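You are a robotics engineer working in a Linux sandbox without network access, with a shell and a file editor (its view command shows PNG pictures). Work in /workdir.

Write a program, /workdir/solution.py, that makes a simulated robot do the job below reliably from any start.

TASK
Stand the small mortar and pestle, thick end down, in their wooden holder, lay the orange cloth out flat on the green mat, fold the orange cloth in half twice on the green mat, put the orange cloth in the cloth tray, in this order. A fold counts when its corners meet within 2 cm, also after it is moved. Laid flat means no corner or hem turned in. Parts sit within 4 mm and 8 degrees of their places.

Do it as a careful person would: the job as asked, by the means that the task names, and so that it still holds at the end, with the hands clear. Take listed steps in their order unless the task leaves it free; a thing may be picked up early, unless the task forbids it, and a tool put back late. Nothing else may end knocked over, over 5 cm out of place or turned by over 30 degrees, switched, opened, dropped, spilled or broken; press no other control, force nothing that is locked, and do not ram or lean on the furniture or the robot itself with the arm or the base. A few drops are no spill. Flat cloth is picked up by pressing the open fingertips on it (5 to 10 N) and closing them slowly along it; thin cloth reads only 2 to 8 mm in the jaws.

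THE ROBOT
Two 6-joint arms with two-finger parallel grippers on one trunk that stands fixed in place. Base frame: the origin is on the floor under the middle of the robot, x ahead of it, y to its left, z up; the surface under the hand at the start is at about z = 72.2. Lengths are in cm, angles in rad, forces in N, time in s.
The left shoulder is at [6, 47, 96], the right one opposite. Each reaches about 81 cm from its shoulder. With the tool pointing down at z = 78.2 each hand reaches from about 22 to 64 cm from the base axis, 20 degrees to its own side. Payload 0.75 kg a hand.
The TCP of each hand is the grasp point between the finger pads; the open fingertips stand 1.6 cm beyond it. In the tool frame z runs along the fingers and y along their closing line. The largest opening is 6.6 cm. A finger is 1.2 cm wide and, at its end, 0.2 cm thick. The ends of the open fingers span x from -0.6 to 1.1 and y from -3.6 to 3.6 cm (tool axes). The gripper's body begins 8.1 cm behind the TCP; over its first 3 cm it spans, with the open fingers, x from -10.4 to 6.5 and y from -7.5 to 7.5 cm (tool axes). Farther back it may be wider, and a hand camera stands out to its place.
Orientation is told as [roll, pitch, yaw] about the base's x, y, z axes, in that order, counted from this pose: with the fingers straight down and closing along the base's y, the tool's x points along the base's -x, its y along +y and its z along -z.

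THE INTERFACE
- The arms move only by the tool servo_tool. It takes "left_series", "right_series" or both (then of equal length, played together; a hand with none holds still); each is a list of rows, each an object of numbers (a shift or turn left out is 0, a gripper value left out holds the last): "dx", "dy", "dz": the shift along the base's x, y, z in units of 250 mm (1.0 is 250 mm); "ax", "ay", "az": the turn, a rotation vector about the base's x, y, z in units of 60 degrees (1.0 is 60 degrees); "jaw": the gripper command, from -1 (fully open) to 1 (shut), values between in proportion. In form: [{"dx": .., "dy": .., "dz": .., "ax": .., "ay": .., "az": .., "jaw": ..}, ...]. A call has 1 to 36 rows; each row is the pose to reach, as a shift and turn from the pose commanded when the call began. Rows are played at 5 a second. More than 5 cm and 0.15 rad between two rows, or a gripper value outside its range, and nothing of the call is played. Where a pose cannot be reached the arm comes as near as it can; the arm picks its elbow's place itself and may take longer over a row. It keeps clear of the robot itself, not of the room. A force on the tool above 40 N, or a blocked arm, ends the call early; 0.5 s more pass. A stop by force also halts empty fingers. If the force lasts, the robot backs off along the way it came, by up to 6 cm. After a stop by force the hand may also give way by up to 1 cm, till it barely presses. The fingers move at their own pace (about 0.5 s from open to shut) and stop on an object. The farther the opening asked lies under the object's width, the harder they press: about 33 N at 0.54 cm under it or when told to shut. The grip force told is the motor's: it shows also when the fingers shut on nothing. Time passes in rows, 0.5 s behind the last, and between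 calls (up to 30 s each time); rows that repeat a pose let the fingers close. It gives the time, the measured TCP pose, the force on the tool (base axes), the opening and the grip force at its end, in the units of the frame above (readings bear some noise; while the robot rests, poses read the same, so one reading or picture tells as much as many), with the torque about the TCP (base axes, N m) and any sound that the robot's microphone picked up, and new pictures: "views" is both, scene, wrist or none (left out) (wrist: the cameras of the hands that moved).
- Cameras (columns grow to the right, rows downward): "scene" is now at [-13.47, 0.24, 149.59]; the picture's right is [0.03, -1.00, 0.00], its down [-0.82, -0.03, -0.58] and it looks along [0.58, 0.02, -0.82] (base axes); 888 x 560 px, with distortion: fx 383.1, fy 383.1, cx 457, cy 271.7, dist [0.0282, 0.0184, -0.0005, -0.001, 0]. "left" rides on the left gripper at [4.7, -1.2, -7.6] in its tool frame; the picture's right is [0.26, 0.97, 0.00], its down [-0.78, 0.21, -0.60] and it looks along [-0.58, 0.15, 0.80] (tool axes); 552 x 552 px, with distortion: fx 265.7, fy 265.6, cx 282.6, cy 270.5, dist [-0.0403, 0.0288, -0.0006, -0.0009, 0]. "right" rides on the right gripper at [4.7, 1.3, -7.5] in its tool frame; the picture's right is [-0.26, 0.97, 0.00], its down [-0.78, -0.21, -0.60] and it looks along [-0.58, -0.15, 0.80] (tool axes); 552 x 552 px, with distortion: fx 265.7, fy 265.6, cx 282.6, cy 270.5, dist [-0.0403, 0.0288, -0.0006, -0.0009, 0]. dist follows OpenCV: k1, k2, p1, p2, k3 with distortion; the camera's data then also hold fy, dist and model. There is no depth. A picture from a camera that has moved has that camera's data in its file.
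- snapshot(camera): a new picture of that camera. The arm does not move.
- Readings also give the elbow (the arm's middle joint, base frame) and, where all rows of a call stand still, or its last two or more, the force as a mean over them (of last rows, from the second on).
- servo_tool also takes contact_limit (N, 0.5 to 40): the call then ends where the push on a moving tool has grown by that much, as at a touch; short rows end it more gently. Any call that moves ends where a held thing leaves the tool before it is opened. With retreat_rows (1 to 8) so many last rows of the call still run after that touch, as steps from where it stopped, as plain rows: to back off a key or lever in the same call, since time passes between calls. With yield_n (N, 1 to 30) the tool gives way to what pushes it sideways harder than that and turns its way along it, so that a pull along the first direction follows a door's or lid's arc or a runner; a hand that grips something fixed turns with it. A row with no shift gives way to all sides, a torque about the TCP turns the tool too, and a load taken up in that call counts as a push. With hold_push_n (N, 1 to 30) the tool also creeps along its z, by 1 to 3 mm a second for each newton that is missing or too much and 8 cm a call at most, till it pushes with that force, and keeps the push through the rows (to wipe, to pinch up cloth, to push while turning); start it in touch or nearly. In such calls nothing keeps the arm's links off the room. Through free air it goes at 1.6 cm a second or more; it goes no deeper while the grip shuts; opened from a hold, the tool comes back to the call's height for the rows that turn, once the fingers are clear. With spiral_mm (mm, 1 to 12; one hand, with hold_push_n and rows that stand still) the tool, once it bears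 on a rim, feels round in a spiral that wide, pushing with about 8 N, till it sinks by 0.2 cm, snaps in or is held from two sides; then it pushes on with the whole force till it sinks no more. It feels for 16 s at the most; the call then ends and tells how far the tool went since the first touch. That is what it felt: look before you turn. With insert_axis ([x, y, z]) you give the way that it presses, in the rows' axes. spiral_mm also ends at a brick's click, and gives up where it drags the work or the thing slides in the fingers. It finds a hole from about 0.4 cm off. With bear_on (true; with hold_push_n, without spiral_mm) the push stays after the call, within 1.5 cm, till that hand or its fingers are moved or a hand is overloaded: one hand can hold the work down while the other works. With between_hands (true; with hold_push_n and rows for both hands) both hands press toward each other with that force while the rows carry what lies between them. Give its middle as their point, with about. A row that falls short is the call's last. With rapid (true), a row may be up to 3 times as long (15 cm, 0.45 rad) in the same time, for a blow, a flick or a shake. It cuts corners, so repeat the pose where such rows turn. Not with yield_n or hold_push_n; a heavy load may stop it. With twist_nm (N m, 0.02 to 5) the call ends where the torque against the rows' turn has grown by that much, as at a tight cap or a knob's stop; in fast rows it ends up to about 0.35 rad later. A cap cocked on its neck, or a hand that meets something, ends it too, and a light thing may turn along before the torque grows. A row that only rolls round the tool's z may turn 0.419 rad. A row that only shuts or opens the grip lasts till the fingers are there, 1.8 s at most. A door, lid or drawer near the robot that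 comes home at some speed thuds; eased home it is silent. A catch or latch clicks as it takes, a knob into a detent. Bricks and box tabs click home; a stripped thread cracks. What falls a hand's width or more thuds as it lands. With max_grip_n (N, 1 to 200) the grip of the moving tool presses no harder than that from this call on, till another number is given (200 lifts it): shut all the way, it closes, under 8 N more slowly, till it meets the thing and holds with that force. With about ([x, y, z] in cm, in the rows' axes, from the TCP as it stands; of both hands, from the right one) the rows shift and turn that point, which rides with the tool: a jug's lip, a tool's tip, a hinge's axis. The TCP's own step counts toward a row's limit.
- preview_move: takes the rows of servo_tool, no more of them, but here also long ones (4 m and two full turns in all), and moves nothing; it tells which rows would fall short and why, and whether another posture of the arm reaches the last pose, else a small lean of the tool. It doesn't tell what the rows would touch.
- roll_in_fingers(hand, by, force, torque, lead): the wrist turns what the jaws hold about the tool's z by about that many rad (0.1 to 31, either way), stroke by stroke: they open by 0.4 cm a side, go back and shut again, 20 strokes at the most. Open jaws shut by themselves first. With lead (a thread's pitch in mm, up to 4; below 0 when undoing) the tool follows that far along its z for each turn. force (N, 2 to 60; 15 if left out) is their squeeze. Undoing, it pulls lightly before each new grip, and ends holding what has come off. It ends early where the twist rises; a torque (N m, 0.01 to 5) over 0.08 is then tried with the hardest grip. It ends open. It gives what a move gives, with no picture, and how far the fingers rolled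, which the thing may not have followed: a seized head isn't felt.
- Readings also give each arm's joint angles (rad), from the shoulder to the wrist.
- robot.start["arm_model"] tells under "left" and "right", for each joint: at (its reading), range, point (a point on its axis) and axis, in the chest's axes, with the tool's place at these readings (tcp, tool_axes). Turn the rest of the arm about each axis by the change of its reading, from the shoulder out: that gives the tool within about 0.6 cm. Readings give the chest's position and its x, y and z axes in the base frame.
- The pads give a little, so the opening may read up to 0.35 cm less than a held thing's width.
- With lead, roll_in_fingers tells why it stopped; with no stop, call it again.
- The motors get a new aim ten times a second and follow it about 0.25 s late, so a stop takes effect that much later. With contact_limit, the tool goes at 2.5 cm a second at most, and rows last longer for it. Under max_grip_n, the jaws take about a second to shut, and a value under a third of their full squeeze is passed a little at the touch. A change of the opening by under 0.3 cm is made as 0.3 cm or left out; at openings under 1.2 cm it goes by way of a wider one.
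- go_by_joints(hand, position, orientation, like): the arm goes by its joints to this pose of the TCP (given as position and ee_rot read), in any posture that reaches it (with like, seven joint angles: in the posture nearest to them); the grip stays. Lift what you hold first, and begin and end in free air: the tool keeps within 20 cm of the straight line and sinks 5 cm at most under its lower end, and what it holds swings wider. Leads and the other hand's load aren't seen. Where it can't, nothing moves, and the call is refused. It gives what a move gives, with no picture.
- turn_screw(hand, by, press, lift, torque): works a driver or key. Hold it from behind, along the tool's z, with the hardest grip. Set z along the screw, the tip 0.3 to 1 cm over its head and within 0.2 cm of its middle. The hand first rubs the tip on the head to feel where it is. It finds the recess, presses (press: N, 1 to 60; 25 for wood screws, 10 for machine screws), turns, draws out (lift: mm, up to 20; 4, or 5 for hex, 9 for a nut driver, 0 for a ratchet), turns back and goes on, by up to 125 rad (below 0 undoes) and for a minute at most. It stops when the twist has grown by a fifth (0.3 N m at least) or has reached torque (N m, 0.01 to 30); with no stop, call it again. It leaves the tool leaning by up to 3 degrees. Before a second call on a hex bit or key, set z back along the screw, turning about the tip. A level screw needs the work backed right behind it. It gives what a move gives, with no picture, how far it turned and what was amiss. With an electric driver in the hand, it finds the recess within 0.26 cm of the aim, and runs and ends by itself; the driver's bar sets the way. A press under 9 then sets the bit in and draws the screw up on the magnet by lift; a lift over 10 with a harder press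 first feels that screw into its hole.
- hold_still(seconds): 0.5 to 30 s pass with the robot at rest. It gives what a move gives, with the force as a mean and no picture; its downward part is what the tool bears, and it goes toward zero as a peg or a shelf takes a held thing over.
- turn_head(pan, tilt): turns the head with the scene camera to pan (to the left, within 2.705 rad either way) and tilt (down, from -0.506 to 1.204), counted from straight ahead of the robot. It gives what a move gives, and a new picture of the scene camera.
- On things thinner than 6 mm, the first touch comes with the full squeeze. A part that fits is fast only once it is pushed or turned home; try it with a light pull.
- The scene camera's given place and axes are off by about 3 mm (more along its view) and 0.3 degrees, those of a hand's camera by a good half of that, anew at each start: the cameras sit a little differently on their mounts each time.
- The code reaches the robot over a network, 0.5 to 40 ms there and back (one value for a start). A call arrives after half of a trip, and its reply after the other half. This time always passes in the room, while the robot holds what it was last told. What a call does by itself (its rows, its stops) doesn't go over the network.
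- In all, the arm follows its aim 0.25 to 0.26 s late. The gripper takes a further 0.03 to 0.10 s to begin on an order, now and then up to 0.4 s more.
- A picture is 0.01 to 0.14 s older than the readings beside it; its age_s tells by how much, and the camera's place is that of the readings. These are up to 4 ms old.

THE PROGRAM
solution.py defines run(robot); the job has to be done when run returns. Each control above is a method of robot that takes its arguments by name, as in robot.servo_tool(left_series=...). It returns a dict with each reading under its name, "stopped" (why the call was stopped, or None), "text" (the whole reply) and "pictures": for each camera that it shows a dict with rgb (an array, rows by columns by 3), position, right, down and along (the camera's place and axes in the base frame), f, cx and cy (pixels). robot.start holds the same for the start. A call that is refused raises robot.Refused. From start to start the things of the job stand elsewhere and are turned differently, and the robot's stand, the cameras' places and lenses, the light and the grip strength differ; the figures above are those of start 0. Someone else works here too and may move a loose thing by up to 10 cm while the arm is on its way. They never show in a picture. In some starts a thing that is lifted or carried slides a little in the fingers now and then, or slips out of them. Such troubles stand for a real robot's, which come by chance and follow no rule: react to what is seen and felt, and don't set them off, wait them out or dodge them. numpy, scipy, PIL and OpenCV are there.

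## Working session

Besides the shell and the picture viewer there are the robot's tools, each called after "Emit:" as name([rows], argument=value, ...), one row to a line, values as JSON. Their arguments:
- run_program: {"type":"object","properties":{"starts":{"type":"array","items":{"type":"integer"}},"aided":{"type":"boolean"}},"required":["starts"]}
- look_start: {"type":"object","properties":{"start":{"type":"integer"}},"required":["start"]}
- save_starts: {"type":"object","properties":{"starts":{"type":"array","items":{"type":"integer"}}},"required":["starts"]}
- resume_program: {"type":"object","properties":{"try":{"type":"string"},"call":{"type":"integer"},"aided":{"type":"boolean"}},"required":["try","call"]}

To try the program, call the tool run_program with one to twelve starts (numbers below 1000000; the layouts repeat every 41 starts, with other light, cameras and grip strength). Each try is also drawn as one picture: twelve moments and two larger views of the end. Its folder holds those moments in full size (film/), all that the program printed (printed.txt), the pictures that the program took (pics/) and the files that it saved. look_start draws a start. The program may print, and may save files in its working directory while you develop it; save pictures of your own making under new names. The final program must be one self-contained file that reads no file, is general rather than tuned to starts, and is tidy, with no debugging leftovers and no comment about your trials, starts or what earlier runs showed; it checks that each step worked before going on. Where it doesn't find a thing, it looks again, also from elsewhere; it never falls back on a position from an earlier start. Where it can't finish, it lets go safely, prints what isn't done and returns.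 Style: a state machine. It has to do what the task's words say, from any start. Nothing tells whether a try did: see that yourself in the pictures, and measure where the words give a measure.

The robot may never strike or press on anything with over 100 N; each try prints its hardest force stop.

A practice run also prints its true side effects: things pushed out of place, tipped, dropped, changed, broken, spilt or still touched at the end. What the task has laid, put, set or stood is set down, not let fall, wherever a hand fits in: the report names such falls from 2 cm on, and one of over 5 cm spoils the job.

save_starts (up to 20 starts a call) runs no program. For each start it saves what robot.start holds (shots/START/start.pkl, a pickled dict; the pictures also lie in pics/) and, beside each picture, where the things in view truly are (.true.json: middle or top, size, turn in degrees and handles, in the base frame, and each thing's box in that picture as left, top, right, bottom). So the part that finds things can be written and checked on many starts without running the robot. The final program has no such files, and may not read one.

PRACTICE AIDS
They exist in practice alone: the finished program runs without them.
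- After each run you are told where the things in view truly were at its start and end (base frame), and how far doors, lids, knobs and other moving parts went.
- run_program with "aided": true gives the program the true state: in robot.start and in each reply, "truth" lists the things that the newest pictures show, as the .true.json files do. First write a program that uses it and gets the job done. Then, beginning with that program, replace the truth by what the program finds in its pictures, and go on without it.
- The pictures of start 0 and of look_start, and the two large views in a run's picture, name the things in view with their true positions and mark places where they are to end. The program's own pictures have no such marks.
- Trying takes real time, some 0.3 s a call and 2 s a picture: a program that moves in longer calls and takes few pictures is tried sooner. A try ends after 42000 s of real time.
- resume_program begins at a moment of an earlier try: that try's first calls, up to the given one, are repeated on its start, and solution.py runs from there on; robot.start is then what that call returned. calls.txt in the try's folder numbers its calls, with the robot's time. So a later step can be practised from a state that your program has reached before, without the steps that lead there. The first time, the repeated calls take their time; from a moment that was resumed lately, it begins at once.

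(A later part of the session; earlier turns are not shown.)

View /tmp/m.png

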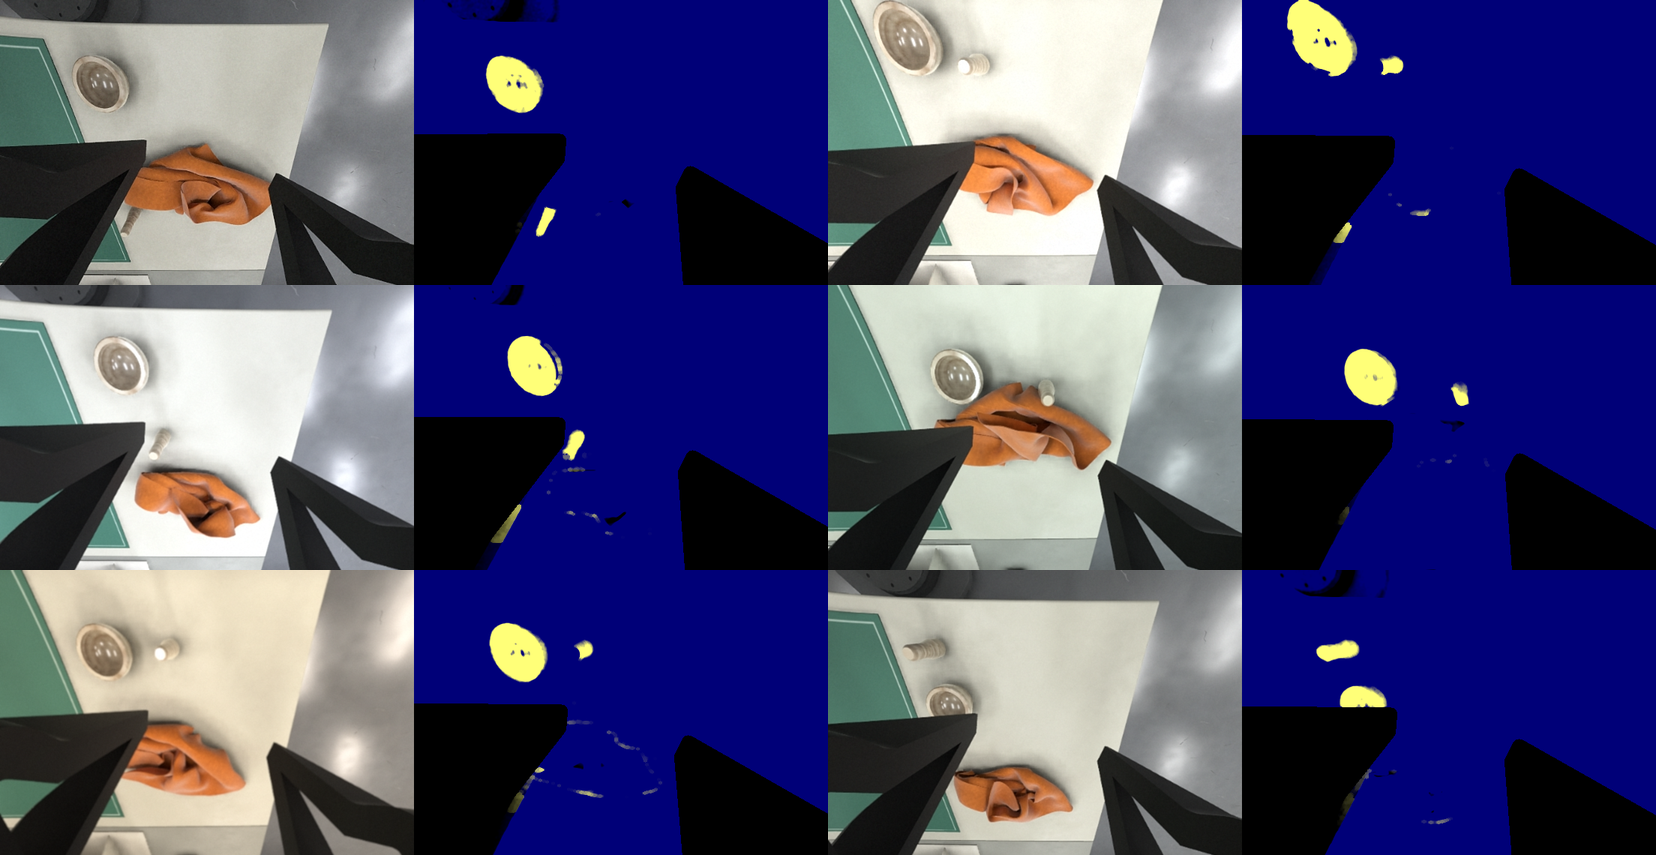

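```bash
cd /workdir; ls; ls src dev; wc -l src/*.py; cat src/10_core.py
```

```text
__pycache__
dev
pics
runs
shots
solution.py
src
start0
dev:
a1.py
a2.py
a3.py
a4.py
a5.py
a6.py
build.sh
e1.py
e10.py
e11.py
e12.py
e13.py
e14.py
e15.py
e16.py
e17.py
e18.py
e19.py
e2.py
e20.py
e3.py
e4.py
e5.py
e6.py
e7.py
e8.py
e9.py
geo.py
harness.py
lg
lib0.py
mont.py
ocol.py
sol.py
t.py
tips.py
top.py
tr.sh
vw.py
xcal.py
xcloth.py
xfilm.py
xjob.py
xrub.py
xscoop.py
xtrial.py
z.py
z2.py
zside.py

src:
10_core.py
20_mat.py
30_bench.py
40_pieces.py
50_cloth.py
60_handle.py
80_job.py
  391 src/10_core.py
  207 src/20_mat.py
   74 src/30_bench.py
  169 src/40_pieces.py
   91 src/50_cloth.py
  194 src/60_handle.py
  190 src/80_job.py
 1316 total
import cv2
import numpy as np
from scipy.ndimage import gaussian_filter1d
from scipy.optimize import least_squares, minimize
from scipy.spatial.transform import Rotation

cv2.setNumThreads(1)

# Lengths are in cm and angles in rad, in the base frame.
MAT_Z = 72.2
TABLE_Z = 72.0
MAT_HALF = np.array([20.0, 21.0])
MAT_LINE_INSET = 0.85
DECK_X = 18.0
DECK_Z = 84.3
AHEAD = np.array([1.0, 0.0])
UP = np.array([0.0, 0.0, 1.0])

HANDS = ("left", "right")
SIDE = {"left": 1.0, "right": -1.0}
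OTHER = {"left": "right", "right": "left"}
FULL_OPENING = 6.6
FINGERTIP = np.array([0.3, 0.0, 1.6])
FINGER_OUTLINE = np.array([[0.53, 4.5, 1.6], [0.84, 3.3, 1.6], [-0.15, 3.3, 1.6], [-1.46, 4.0, 1.6]])
FINGERS_DOWN = np.diag([-1.0, 1.0, -1.0])
JOINT_FRICTION = np.array([0.0012, 0.005, 0.008, 0.003, 0.003, 0.002])
SHOULDER_FRICTION_PER_CM = 0.00017
SHOULDER_SAG_PER_CM = 0.0003
ROW_TIME = 0.2
ROW_FIELDS = ("dx", "dy", "dz", "ax", "ay", "az", "jaw")
ROW_UNITS = np.repeat([25.0, np.pi / 3, -FULL_OPENING / 2], [3, 3, 1])
MAX_ROWS = 36


class Trouble(Exception):
    """A step did not come out as intended."""


# ---------------------------------------------------------------- geometry

def turn(vector):
    return cv2.Rodrigues(np.asarray(vector, float))[0]


def turn_between(new, old):
    return Rotation.from_matrix(new @ old.T).as_rotvec()


def norm(vectors):
    return np.linalg.norm(vectors, axis=-1)


def unit(vectors):
    return vectors / (norm(vectors)[..., None] + 1e-9)


def heading(angle):
    return np.stack([np.cos(angle), np.sin(angle)], -1)


def bearing(vectors):
    return np.arctan2(vectors[..., 1], vectors[..., 0])


def left_of(vectors):
    return np.stack([-vectors[..., 1], vectors[..., 0]], -1)


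def turned(vectors, angle):
    return vectors * np.cos(angle) + left_of(vectors) * np.sin(angle)


def wrap(angle, period=2 * np.pi):
    return (angle + period / 2) % period - period / 2


def pose(xy, z, yaw=0.0, lean=(0.0, 0.0)):
    """Place of the point between the fingertips, yaw, and the way the fingers lean from straight down."""
    return np.array([xy[0], xy[1], z, yaw, lean[0], lean[1]], float)


def raised(base, by):
    return base + pose((0, 0), by)


def shifted(base, by, lean=(0.0, 0.0)):
    return base + pose(by, 0, 0, lean)


def backed_off(base, by):
    return base - by * np.r_[tool_axes(base)[:, 2], 0, 0, 0]


def tool_axes(hand_pose):
    return turn([hand_pose[5], -hand_pose[4], 0]) @ turn([0, 0, hand_pose[3]]) @ FINGERS_DOWN


# ---------------------------------------------------------------- cameras and arms

class View:
    """A picture with the best known pose of its camera."""

    def __init__(self, picture):
        self.rgb = np.ascontiguousarray(picture["rgb"])
        self.place = np.array(picture["position"], float)
        axes = np.column_stack([picture["right"], picture["down"], picture["along"]])
        self.axes = Rotation.from_matrix(axes).as_matrix()
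        self.focal = np.array([picture["f"], picture.get("fy", picture["f"])], float)
        self.middle = np.array([picture["cx"], picture["cy"]], float)
        self.distortion = np.array(picture.get("dist", np.zeros(5)), float)
        self.tool = None

    def rays(self, pixels):
        """Directions through pixels, in the camera's axes."""
        ideal = (np.asarray(pixels, float).reshape(-1, 1, 2) - self.middle) / self.focal
        flat = cv2.undistortPoints(ideal, np.eye(3), self.distortion).reshape(-1, 2)
        return np.column_stack([flat, np.ones(len(flat))])

    def on_plane(self, pixels, z):
        rays = self.rays(pixels) @ self.axes.T
        return self.place[:2] + rays[:, :2] * ((z - self.place[2]) / np.minimum(rays[:, 2], -1e-3))[:, None]

    def pixels(self, points):
        local = (np.asarray(points, float) - self.place) @ self.axes
        depth = np.maximum(local[..., 2], 1e-3)
        x, y = np.clip(local[..., 0] / depth, -3, 3), np.clip(local[..., 1] / depth, -3, 3)
        k1, k2, p1, p2, k3 = self.distortion
        r2 = x * x + y * y
        radial = 1 + r2 * (k1 + r2 * (k2 + r2 * k3))
        u = x * radial + 2 * p1 * x * y + p2 * (r2 + 2 * x * x)
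        v = y * radial + p1 * (r2 + 2 * y * y) + 2 * p2 * x * y
        return np.stack([u, v], -1) * self.focal + self.middle


class Arm:
    """Kinematics of one arm, with the faults that make it differ from its readings."""

    # Joint offsets, base shift, base tilt, link stretch, camera shift, camera turn.
    FAULT_SPREAD = np.repeat([0.04, 0.25, 0.005, 0.12, 0.2, 0.003], [6, 3, 2, 2, 3, 3])
    NO_FAULTS = np.zeros(len(FAULT_SPREAD))

    def __init__(self, hand, start):
        model = start["arm_model"][hand]
        chest = np.array(start["chest position"], float)
        self.hand = hand
        self.used = [i for i, axis in enumerate(model["axis"]) if any(axis)]
        self.axis = unit(np.array(model["axis"], float)[self.used])
        self.point = np.array(model["point"], float)[self.used] + chest
        self.at = np.array(model["at"], float)[self.used]
        self.limits = np.array(model["range"], float)[self.used]
        self.tcp = np.array(model["tcp"], float) + chest
        self.axes = Rotation.from_matrix(np.array(model["tool_axes"], float).T).as_matrix()
        self.shoulder = self.point[1]
        self.faults = self.NO_FAULTS.copy()
        self.drift = np.zeros(6)
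        self.read(start)
        camera = View(start["pictures"][hand])
        place, axes, _ = self.chain(self.joints, self.NO_FAULTS)
        self.mount = axes.T @ (camera.place - place), axes.T @ camera.axes
        self.goal = self.measured(0.0)
        self.opening = FULL_OPENING
        self.anchor(self.joints)

    def chain(self, joints, faults):
        """TCP, tool axes and Jacobian."""
        axes, shift = np.eye(3), np.zeros(3)
        hinges, pivots = np.empty((6, 3)), np.empty((6, 3))
        for i, angle in enumerate(joints + faults[:6] - self.at):
            hinges[i], pivots[i] = axes @ self.axis[i], axes @ self.point[i] + shift
            axes = axes @ turn(self.axis[i] * angle)
            shift = pivots[i] - axes @ self.point[i]
        place = axes @ self.tcp + shift
        jacobian = np.vstack([np.cross(hinges, place - pivots).T, hinges.T])
        place = place + faults[11:13] @ unit(pivots[[2, 4]] - pivots[[1, 2]])
        tilt = turn([faults[9], faults[10], 0])
        return pivots[0] + faults[6:9] + tilt @ (place - pivots[0]), tilt @ axes @ self.axes, jacobian

    def solve(self, place, axes, joints, faults):
        """Joint angles near the given ones for a tool pose."""
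        weight = np.repeat([1.0, 20.0], 3)
        for _ in range(40):
            at, now, jacobian = self.chain(joints, faults)
            miss = np.r_[place - at, turn_between(axes, now)] * weight
            if norm(miss) < 0.01:
                break
            jacobian = jacobian * weight[:, None]
            step = np.linalg.solve(jacobian.T @ jacobian + 0.5 * np.eye(6), jacobian.T @ miss)
            joints = joints + step / max(1.0, np.abs(step).max() / 0.3)
        return joints, norm(miss)

    def joints_for(self, hand_pose, near):
        axes = tool_axes(hand_pose)
        joints, miss = self.solve(hand_pose[:3] - axes @ FINGERTIP, axes, near, self.faults)
        if miss > 0.3 or np.any(joints < self.limits[:, 0]) or np.any(joints > self.limits[:, 1]):
            raise Trouble(f"the {self.hand} hand cannot reach {hand_pose.round(1)}")
        return joints

    def reaches(self, hand_pose):
        """Whether the arm is neither stretched, nor at the shoulder's end, nor straight at the wrist in this pose."""
        upper, fore = norm(self.point[[2, 4]] - self.point[[1, 2]])
        fingers = tool_axes(hand_pose)[:, 2]
        wrist = hand_pose[:3] - (norm(self.tcp - self.point[4]) + FINGERTIP[2]) * fingers - self.shoulder
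        span = norm(wrist)
        if span > upper + fore - 2.2:
            return False
        rise = np.arcsin(wrist[2] / span)
        rise += np.arccos(np.clip((upper ** 2 + span ** 2 - fore ** 2) / (2 * upper * span), -1, 1))
        forearm = unit(wrist - upper * np.r_[np.cos(rise) * unit(wrist[:2]), np.sin(rise)])
        across = np.r_[left_of(unit(wrist[:2])), 0]
        return rise > 0.21 and np.cross(across, forearm) @ fingers + 0.6 * abs(across @ fingers) > 0.2

    def can_take(self, hand_pose):
        """Whether the arm comes to this pose in its usual posture, clear of the joints' ends."""
        if not self.reaches(hand_pose):
            return False
        swing = -SIDE[self.hand] * bearing(self.outward(hand_pose))
        usual = np.array([swing, 0.6, 1.5, 0.0, 0.9, swing + SIDE[self.hand] * hand_pose[3]])
        try:
            joints = self.joints_for(hand_pose, usual)
        except Trouble:
            return False
        return abs(joints[3]) < 2.0 and 0.15 < joints[4] < self.limits[4, 1] - 0.1 and abs(joints[5]) < 2.9

    def outward(self, xy):
        return unit(np.asarray(xy[:2], float) - self.shoulder[:2])

    def within_reach(self, hand_pose):
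        """The pose with the fingers leaning away from the shoulder, or toward it, as far as the reach calls for."""
        for lean in sorted(0.03 * np.arange(-25, 40), key=abs):
            leaning = shifted(hand_pose, (0, 0), lean * self.outward(hand_pose))
            if self.reaches(leaning):
                return leaning
        raise Trouble(f"the {self.hand} hand cannot reach {hand_pose[:3].round(1)}")

    def read(self, reply):
        axes = Rotation.from_euler("xyz", reply[self.hand + "_ee_rot"]).as_matrix() @ FINGERS_DOWN
        joints = np.array(reply[self.hand + "_joint angles"], float)[self.used]
        self.joints, _ = self.solve(np.array(reply[self.hand + "_position"]), axes, joints, self.NO_FAULTS)
        self.width = reply[self.hand + "_grip_width"]
        self.force = np.array(reply[self.hand + "_contact_force"], float)

    def measured(self, near_yaw=None):
        """The pose that the hand has truly come to."""
        near_yaw = self.goal[3] if near_yaw is None else near_yaw
        place, axes, _ = self.chain(self.joints, self.faults)
        tip = place + axes @ FINGERTIP
        lean = unit(axes[:2, 2]) * np.arccos(np.clip(-axes[2, 2], -1, 1))
        upright = turn([-lean[1], lean[0], 0]) @ axes @ FINGERS_DOWN
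        return pose(tip, tip[2], near_yaw + wrap(bearing(upright[:, 0]) - near_yaw), lean)

    def camera(self, joints, faults):
        place, axes, _ = self.chain(joints, faults)
        return place + axes @ (self.mount[0] + faults[13:16]), axes @ turn(faults[16:19]) @ self.mount[1]

    def lag(self, joints):
        """How far friction and weight keep each joint from its command."""
        place, axes, _ = self.chain(joints, self.NO_FAULTS)
        lever = norm((place - 15 * axes[:, 2] - self.shoulder)[:2]) * np.eye(6)[1]
        return JOINT_FRICTION + SHOULDER_FRICTION_PER_CM * lever, SHOULDER_SAG_PER_CM * lever

    def command(self, joints):
        """The pose to command for the arm to come to these joints."""
        friction, sag = self.lag(joints)
        return self.chain(joints + friction * self.drift - sag, self.NO_FAULTS)[:2]

    def anchor(self, wanted):
        """Takes it that the arm, sent to the wanted joints, has come to rest in free air."""
        self.drift = np.clip(self.drift + (wanted - self.joints) / self.lag(self.joints)[0], -1, 1)
        self.aim = self.command(self.joints)

    def halt(self):
        """After a stop the robot commands the pose that it measures."""
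        self.goal = self.measured()
        self.aim = self.chain(self.joints, self.NO_FAULTS)[:2]

    def commands(self, poses, pressing=False):
        joints = self.joints
        for hand_pose in poses:
            before, joints = joints, self.joints_for(hand_pose, joints)
            if not pressing:
                self.drift = np.clip(self.drift + (joints - before) / 0.001, -1, 1)
            yield self.command(joints)


class Rig:
    """Moves the hands through true poses and takes pictures."""

    def __init__(self, robot):
        self.robot = robot
        self.arms = {hand: Arm(hand, robot.start) for hand in HANDS}
        self.scene_shift = np.zeros(3)

    def look(self, camera):
        reply = self.robot.snapshot(camera=camera)
        view = View(reply["pictures"][camera])
        if camera == "scene":
            view.place += self.scene_shift
        else:
            arm = self.arms[camera]
            if camera + "_position" in reply:
                arm.read(reply)
            view.place, view.axes = arm.camera(arm.joints, arm.faults)
            view.tool = arm.chain(arm.joints, arm.faults)[:2]
        return view

    def move(self, paths, speed=20.0, openings=None, touching=False, least_time=0.0, **options):
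        """Takes hands through their waypoints together; returns why it was stopped, or None."""
        paths = {hand: np.vstack([self.arms[hand].goal, path]) for hand, path in paths.items()}
        longest = max(map(len, paths.values()))
        paths = {hand: np.pad(path, ((0, longest - len(path)), (0, 0)), "edge") for hand, path in paths.items()}
        steps = np.array([np.diff(path, axis=0) for path in paths.values()])
        spans = np.maximum(norm(steps[..., :3]) / speed, norm(steps[..., 3:]) / 0.62).max(0) + 1e-6
        knots = np.r_[0, np.cumsum(spans)]
        count = int(np.ceil(max(knots[-1] + min(knots[-1], 0.4), least_time) / ROW_TIME))
        pace = np.minimum(np.minimum(np.arange(1, count + 1), np.arange(count, 0, -1)), 3)
        times = np.cumsum(pace) / pace.sum() * knots[-1]
        tracks = {}
        for hand, path in paths.items():
            poses = np.column_stack([np.interp(times, knots, column) for column in path.T])
            arm = self.arms[hand]
            widths = np.linspace(arm.opening, (openings or {}).get(hand, arm.opening), count + 1)[1:]
            tracks[hand] = [(*aim, width) for aim, width in zip(arm.commands(poses, "hold_push_n" in options), widths)]
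        stopped = self.play(tracks, **options)
        for hand, path in paths.items():
            arm = self.arms[hand]
            if not stopped:
                arm.goal = path[-1]
                if not touching:
                    arm.anchor(arm.joints_for(arm.goal, arm.joints))
        return stopped

    def play(self, tracks, **options):
        """Sends tracks of (place, axes, opening) in as many calls and rows as the robot's limits ask for."""
        arms = [self.arms[hand] for hand in tracks]
        ahead = list(zip(*tracks.values()))
        while ahead:
            rows = [np.array([np.r_[np.zeros(6), arm.opening] for arm in arms])]
            while ahead and len(rows) <= MAX_ROWS - 3 and norm(rows[-1][:, 3:6]).max() < 2.6:
                reached = ahead.pop(0)
                row = np.array([np.r_[place - arm.aim[0], turn_between(axes, arm.aim[1]), opening]
                                for arm, (place, axes, opening) in zip(arms, reached)])
                step = row - rows[-1]
                parts = 1 + int(max(norm(step[:, :3]).max() / 4.9, norm(step[:, 3:6]).max() / 0.147))
                rows += list(np.linspace(rows[-1], row, parts + 1)[1:])
            values = np.array(rows[1:]) / ROW_UNITS + np.eye(7)[6]
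            reply = self.robot.servo_tool(**options, **{
                arm.hand + "_series": [dict(zip(ROW_FIELDS, row)) for row in values[:, i].tolist()]
                for i, arm in enumerate(arms)})
            for arm, (place, axes, opening) in zip(arms, reached):
                arm.aim, arm.opening = (place, axes), opening
            for arm in self.arms.values():
                arm.read(reply)
            if reply["stopped"] or "out of reach" in reply["text"]:
                for arm in arms:
                    arm.halt()
                return reply["stopped"] or "a hand fell short"
        return None

    def allows(self, hand, poses):
        """Whether the robot lets a hand go through these poses, for all it knows of its own body."""
        arm, rows = self.arms[hand], []
        joints = arm.joints
        for hand_pose in poses:
            joints = arm.joints_for(hand_pose, joints)
            place, axes = arm.command(joints)
            row = np.r_[place - arm.aim[0], turn_between(axes, arm.aim[1])] / ROW_UNITS[:6]
            rows.append(dict(zip(ROW_FIELDS, row.tolist() + [-1])))
        return "short by" not in self.robot.preview_move(**{hand + "_series": rows})["text"]

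    def grip(self, openings, steps=1, **options):
        """Moves only the fingers."""
        tracks = {}
        for hand, opening in openings.items():
            arm = self.arms[hand]
            tracks[hand] = [(*arm.aim, width) for width in np.linspace(arm.opening, opening, steps + 1)[1:]]
        return self.play(tracks, **options)

    def settle(self, hands, within=0.15):
        """Works off what is left between the hands and their goals."""
        for _ in range(4):
            off = [hand for hand in hands if norm((self.arms[hand].measured() - self.arms[hand].goal)[:3]) > within]
            if not off:
                return
            self.move({hand: self.arms[hand].goal for hand in off})

    def wait(self, seconds):
        reply = self.robot.hold_still(seconds=seconds)
        for arm in self.arms.values():
            arm.read(reply)
```

```bash
cd /workdir; cat src/20_mat.py src/30_bench.py
```

```text
# ---------------------------------------------------------------- pictures

OUTLINE_STEP = 0.25


def disk(radius):
    return cv2.getStructuringElement(cv2.MORPH_ELLIPSE, (2 * radius + 1, 2 * radius + 1))


def sample(image, pixels, method=cv2.INTER_LINEAR):
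    """Values of an image at any array of pixels; zero outside it."""
    flat = np.asarray(pixels, np.float32).reshape(-1, 2)
    padded = np.pad(flat, ((0, -len(flat) % 256), (0, 0))).reshape(-1, 256, 2)
    values = cv2.remap(image, padded, None, method).reshape((-1,) + image.shape[2:])
    return values[:len(flat)].reshape(np.shape(pixels)[:-1] + image.shape[2:])


def grid_round(middle, half, step, z):
    """Level points round a place, in rows of like y."""
    xs, ys = (middle[i] + step * np.arange(-int(half[i] / step), int(half[i] / step) + 1) for i in (0, 1))
    return np.stack(np.meshgrid(xs, ys, [z]), -1)[:, :, 0]


def channels(view, blur=0.8):
    return cv2.split(cv2.GaussianBlur(view.rgb.astype(np.float32), (0, 0), blur) + 4)


def outlines(mask, least_area):
    """Outer outlines of a mask's parts, the largest first."""
    found = cv2.findContours(mask.astype(np.uint8), cv2.RETR_EXTERNAL, cv2.CHAIN_APPROX_NONE)[0]
    return [part[:, 0] for part in sorted(found, key=cv2.contourArea, reverse=True)
            if cv2.contourArea(part) > least_area]


def resampled(points, count=None):
    """A closed outline, counter-clockwise, in even steps."""
    points = np.vstack([points, points[:1]])
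    if cv2.contourArea(points.astype(np.float32), True) < 0:
        points = points[::-1]
    run = np.r_[0, np.cumsum(norm(np.diff(points, axis=0)))]
    stations = np.linspace(0, run[-1], count or int(run[-1] / OUTLINE_STEP) + 1, endpoint=False)
    return np.column_stack([np.interp(stations, run, column) for column in points.T])


def fit_line(points):
    """A point on, and the direction of, the line that most of the points follow."""
    line = cv2.fitLine(np.asarray(points, np.float32), cv2.DIST_L1, 0, 0.001, 0.001).ravel().astype(float)
    return line[2:], line[:2]


def crossing(first, second):
    normals = left_of(np.array([first[1], second[1]]))
    return np.linalg.lstsq(normals, [normals[0] @ first[0], normals[1] @ second[0]], rcond=None)[0]


# ---------------------------------------------------------------- the mat, and calibration on it

MAT_NORMALS = np.array([[0, -1], [1, 0], [0, 1], [-1, 0]], float)


def green_mask(view):
    red, green, blue = channels(view)
    mask = ((green > 1.2 * red) & (green > 0.93 * blue) & (green > 35)).astype(np.uint8)
    return cv2.morphologyEx(cv2.morphologyEx(mask, cv2.MORPH_CLOSE, disk(5)), cv2.MORPH_OPEN, disk(4))


def find_mat(view):
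    """Middle and yaw of the mat from its far edge and sides, as the deck may hide its near edge."""
    for outline in outlines(green_mask(view), 3000):
        points = view.on_plane(outline, MAT_Z)
        yaw = wrap(np.radians(cv2.minAreaRect(points.astype(np.float32))[2]), np.pi / 2)
        ahead, across = points @ heading(yaw), points @ left_of(heading(yaw))
        if abs(np.ptp(across) - 2 * MAT_HALF[1]) < 3 and 25 < np.ptp(ahead) < 2 * MAT_HALF[0] + 3:
            middle = (ahead.max() - MAT_HALF[0]) * heading(yaw)
            return np.r_[middle + (across.max() + across.min()) / 2 * left_of(heading(yaw)), yaw]
    return None


def mat_corners(mat, inset):
    local = (MAT_HALF - inset) * np.array([[-1, -1], [1, -1], [1, 1], [-1, 1]])
    return mat[:2] + local @ turn([0, 0, mat[2]])[:2, :2].T


def line_peak(offsets, profile, scale):
    """Where the white line lies in a brightness profile across the mat's edge; scale is pixels per cm."""
    ground = np.interp(-1.3 * scale - 3, offsets, profile)
    if ground < 25 or profile[offsets > 3].min() < 1.2 * ground:
        return None
    for i in np.nonzero((offsets > -1.3 * scale - 2) & (offsets < -0.6 * scale + 2))[0]:
        top = profile[i]
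        if profile[i - 1] < top >= profile[i + 1] and top > 1.12 * ground:
            dip = profile[i:i + int(4 * scale)].min()
            if top - dip > 0.35 * (top - ground):
                weights = profile - (top + max(ground, dip)) / 2
                run = np.cumsum(weights <= 0)
                return np.average(offsets, weights=np.where(run == run[i], np.maximum(weights, 0), 0))
    return None


def mat_lines(view, mat):
    """The white border lines in a picture: for each side seen, its number and two rays onto it."""
    grey = sum(channels(view, 0.5)) / 3
    offsets = np.arange(-26, 7.01, 0.25)
    marks = [[] for _ in MAT_NORMALS]
    for outline in outlines(green_mask(view), 600):
        points = gaussian_filter1d(outline.astype(float), 3, axis=0, mode="wrap")
        along = unit(np.roll(points, -4, 0) - np.roll(points, 4, 0))[::4]
        points, out = points[::4], left_of(along)
        here = view.on_plane(points, MAT_Z)
        normal = left_of(unit(view.on_plane(points + along, MAT_Z) - here))
        pitch = ((view.on_plane(points + out, MAT_Z) - here) * normal).sum(1)
        facing = normal * np.sign(pitch)[:, None] @ turn([0, 0, mat[2]])[:2, :2] @ MAT_NORMALS.T
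        profiles = np.mean([sample(grey, (points + k * along)[:, None] + out[:, None] * offsets[:, None],
                                   cv2.INTER_CUBIC) for k in range(-2, 3)], 0)
        for i in np.nonzero((facing.max(1) > 0.93) & (np.abs(pitch) > 1 / 18) & (np.abs(pitch) < 1 / 2.2))[0]:
            offset = line_peak(offsets, profiles[i], 1 / abs(pitch[i]))
            if offset is not None:
                marks[facing[i].argmax()].append(points[i] + offset * out[i])
    lines = []
    for side, pixels in enumerate(marks):
        if len(pixels) >= 8:
            flat = view.rays(pixels)[:, :2] * view.focal[0]
            origin, way = fit_line(flat)
            spread = ((flat - origin) @ way)[np.abs((flat - origin) @ left_of(way)) < 0.6]
            if len(spread) >= max(8, 0.6 * len(pixels)):
                ends = origin + np.percentile(spread, [10, 90])[:, None] * way
                lines.append((side, np.column_stack([ends, [view.focal[0]] * 2])))
    return lines


def fingertip_corners(brightness, outline):
    """Snaps a finger's predicted outline to the picture and returns the two corners of its tip."""
    for reach in (12, 5, 3):
        offsets = np.arange(-reach, reach + 0.01, 0.25)
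        lines = []
        for start, end in zip(outline, outline[1:]):
            way = unit(end - start)
            out = left_of(way) * np.sign(left_of(way) @ (start + end - 2 * outline.mean(0)))
            points = start + np.linspace(0.25, 0.75, 9)[:, None] * (end - start)
            profiles = sample(brightness, points[:, None] + out * offsets[:, None], cv2.INTER_CUBIC)
            edge = offsets[np.gradient(np.log(profiles + 20), axis=1).argmax(1)]
            lines.append((start + np.median(edge) * out, way) if reach > 5 else fit_line(points + out * edge[:, None]))
        corners = np.array([crossing(lines[0], lines[1]), crossing(lines[1], lines[2])])
        outline = outline + (corners - outline[1:3])[[0, 0, 1, 1]]
    return outline[1:3]


class Calibration:
    """Fits both arms' faults and the mat's pose to the mat's lines and the fingertips in hand pictures."""

    def __init__(self, rig, mat):
        self.rig = rig
        self.mat = self.first_mat = mat
        self.sightings = []
        self.fingertips = {hand: [] for hand in HANDS}

    def add(self, hand, view):
        """Notes what a picture just taken shows; returns the number of lines in it."""
        arm = self.rig.arms[hand]
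        lines = mat_lines(view, self.mat)
        if lines:
            self.sightings.append((hand, arm.joints, lines))
        if arm.width > FULL_OPENING - 0.05:
            place, axes = view.tool
            brightness = np.max(channels(view), 0)
            corners = [fingertip_corners(brightness, view.pixels(place + FINGER_OUTLINE * (1, side, 1) @ axes.T))
                       for side in (1, -1)]
            self.fingertips[hand].append(view.rays(np.vstack(corners)) * view.focal[0])
        return len(lines)

    def unpack(self, values):
        faults = dict(zip(HANDS, values[3:].reshape(2, -1) * Arm.FAULT_SPREAD))
        return self.first_mat + values[:3] * (0.8, 0.8, 0.01), faults

    def misses(self, values):
        """Pixels between what the pictures show and what these values predict."""
        mat, faults = self.unpack(values)
        corners = np.column_stack([mat_corners(mat, MAT_LINE_INSET), [MAT_Z] * 4])
        misses = []
        for hand, joints, lines in self.sightings:
            place, axes = self.rig.arms[hand].camera(joints, faults[hand])
            planes = np.cross(corners - place, np.roll(corners, -1, 0) - place) @ axes
            misses += [rays @ planes[side] / norm(planes[side, :2]) for side, rays in lines]
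        tips = np.vstack([FINGER_OUTLINE[1:3], FINGER_OUTLINE[1:3] * (1, -1, 1)])
        for hand, seen in self.fingertips.items():
            if seen:
                mount, rays = self.rig.arms[hand].mount, np.median(seen, 0)
                local = (tips - mount[0] - faults[hand][13:16]) @ turn(faults[hand][16:19]) @ mount[1]
                misses.append((local[:, :2] / local[:, 2:] * rays[:, 2:] - rays[:, :2]).ravel() / 2)
        return np.concatenate(misses)

    def fit(self):
        """Updates the arms and the mat; returns the typical miss in pixels."""
        def residuals(values):
            misses = self.misses(values) / 0.5
            return np.r_[misses / (1 + (misses / 2) ** 2) ** 0.25, values]

        start = np.r_[(self.mat - self.first_mat) / (0.8, 0.8, 0.01),
                      np.ravel([self.rig.arms[hand].faults / Arm.FAULT_SPREAD for hand in HANDS])]
        values = least_squares(residuals, start, max_nfev=20, ftol=1e-3).x
        self.mat, faults = self.unpack(values)
        for hand in HANDS:
            self.rig.arms[hand].faults = faults[hand]
        self.rig.scene_shift = np.r_[self.mat[:2] - self.first_mat[:2], 0]
        return np.percentile(np.abs(self.misses(values)), 80)


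# ---------------------------------------------------------------- room for the hands

def hand_points(hand_pose, opening):
    """Points on the outside of a hand: fingers, rail, camera and the bracket opposite it."""
    half = opening / 2
    side = [(x, half + 0.3, 1.6) for x in (-0.5, 1.1)] + [(x, half + 0.9, -1.0) for x in (-1.0, 1.3)]
    side += [(x, half + 2.2, -7.0) for x in (-1.5, 1.5)] + [(x, 7.5, z) for x in (-2, 2) for z in (-8.1, -10)]
    side += [(6.5, 3, -8.1), (5.5, 3, -6.8), (6.5, 3, -12), (-10.4, 2.5, -9), (-10.4, 2.5, -13), (-6, 2.5, -9)]
    points = np.vstack([side, np.array(side) * (1, -1, 1)])
    return hand_pose[:3] + (points - FINGERTIP) @ tool_axes(hand_pose).T


def hands_apart(poses):
    first, second = (hand_points(hand_pose, FULL_OPENING) for hand_pose in poses)
    return norm(first[:, None] - second).min() > 4.5 and (first.mean(0) - second.mean(0))[:2] @ (poses[0] - poses[1])[:2] > 0


class Bench:
    """What is known to stand on the table, as boxes of middle, yaw, half sizes and top."""

    def __init__(self, mat):
        self.mat = mat
        self.boxes = {"mat": (mat[:2], mat[2], MAT_HALF, 0.0)}

    def covers(self, name, xy, margin):
        if name not in self.boxes:
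            return np.zeros(np.shape(xy)[:-1], bool)
        middle, yaw, half, _ = self.boxes[name]
        local = (np.asarray(xy)[..., :2] - middle) @ turn([0, 0, yaw])[:2, :2]
        return np.all(np.abs(local) < np.add(half, margin), -1)

    def floor(self, xy):
        """The height at which things stand in these places."""
        height = np.where(self.covers("mat", xy, 0), MAT_Z, TABLE_Z)
        for name, level in (("holder", HOLDER_FLOOR), ("tray", TRAY_FLOOR)):
            height = np.where(self.covers(name, xy, 0), level, height)
        return height

    def has_room(self, hand_pose, opening, ignoring=()):
        points = hand_points(hand_pose, opening)
        x, _, z = points.T
        blocked = (x < DECK_X) & (z < DECK_Z) | (x > self.mat[0] + MAT_HALF[0] + 4)
        for name, box in self.boxes.items():
            if name not in ignoring:
                blocked |= self.covers(name, points, 0.7) & (z < box[3] + 0.7)
        return not blocked.any()


def parked(hand):
    return pose((28, 44 * SIDE[hand]), 98, -0.3 * SIDE[hand])


def reachable(rig, paths):
    return {hand: [rig.arms[hand].within_reach(each) for each in np.atleast_2d(path)] for hand, path in paths.items()}


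def travel(rig, paths, **options):
    """A move that nothing should stop."""
    stopped = rig.move(reachable(rig, paths), **options)
    if stopped:
        raise Trouble(stopped)


def withdraw(rig, hands=HANDS):
    """Takes open hands up and out of the scene camera's view."""
    paths = {}
    for hand in hands:
        now = rig.arms[hand].goal
        if norm(now - parked(hand)) > 0.5:
            paths[hand] = [backed_off(now, np.clip(82 - now[2], 0, 9)), parked(hand)]
    if paths:
        travel(rig, paths)
```

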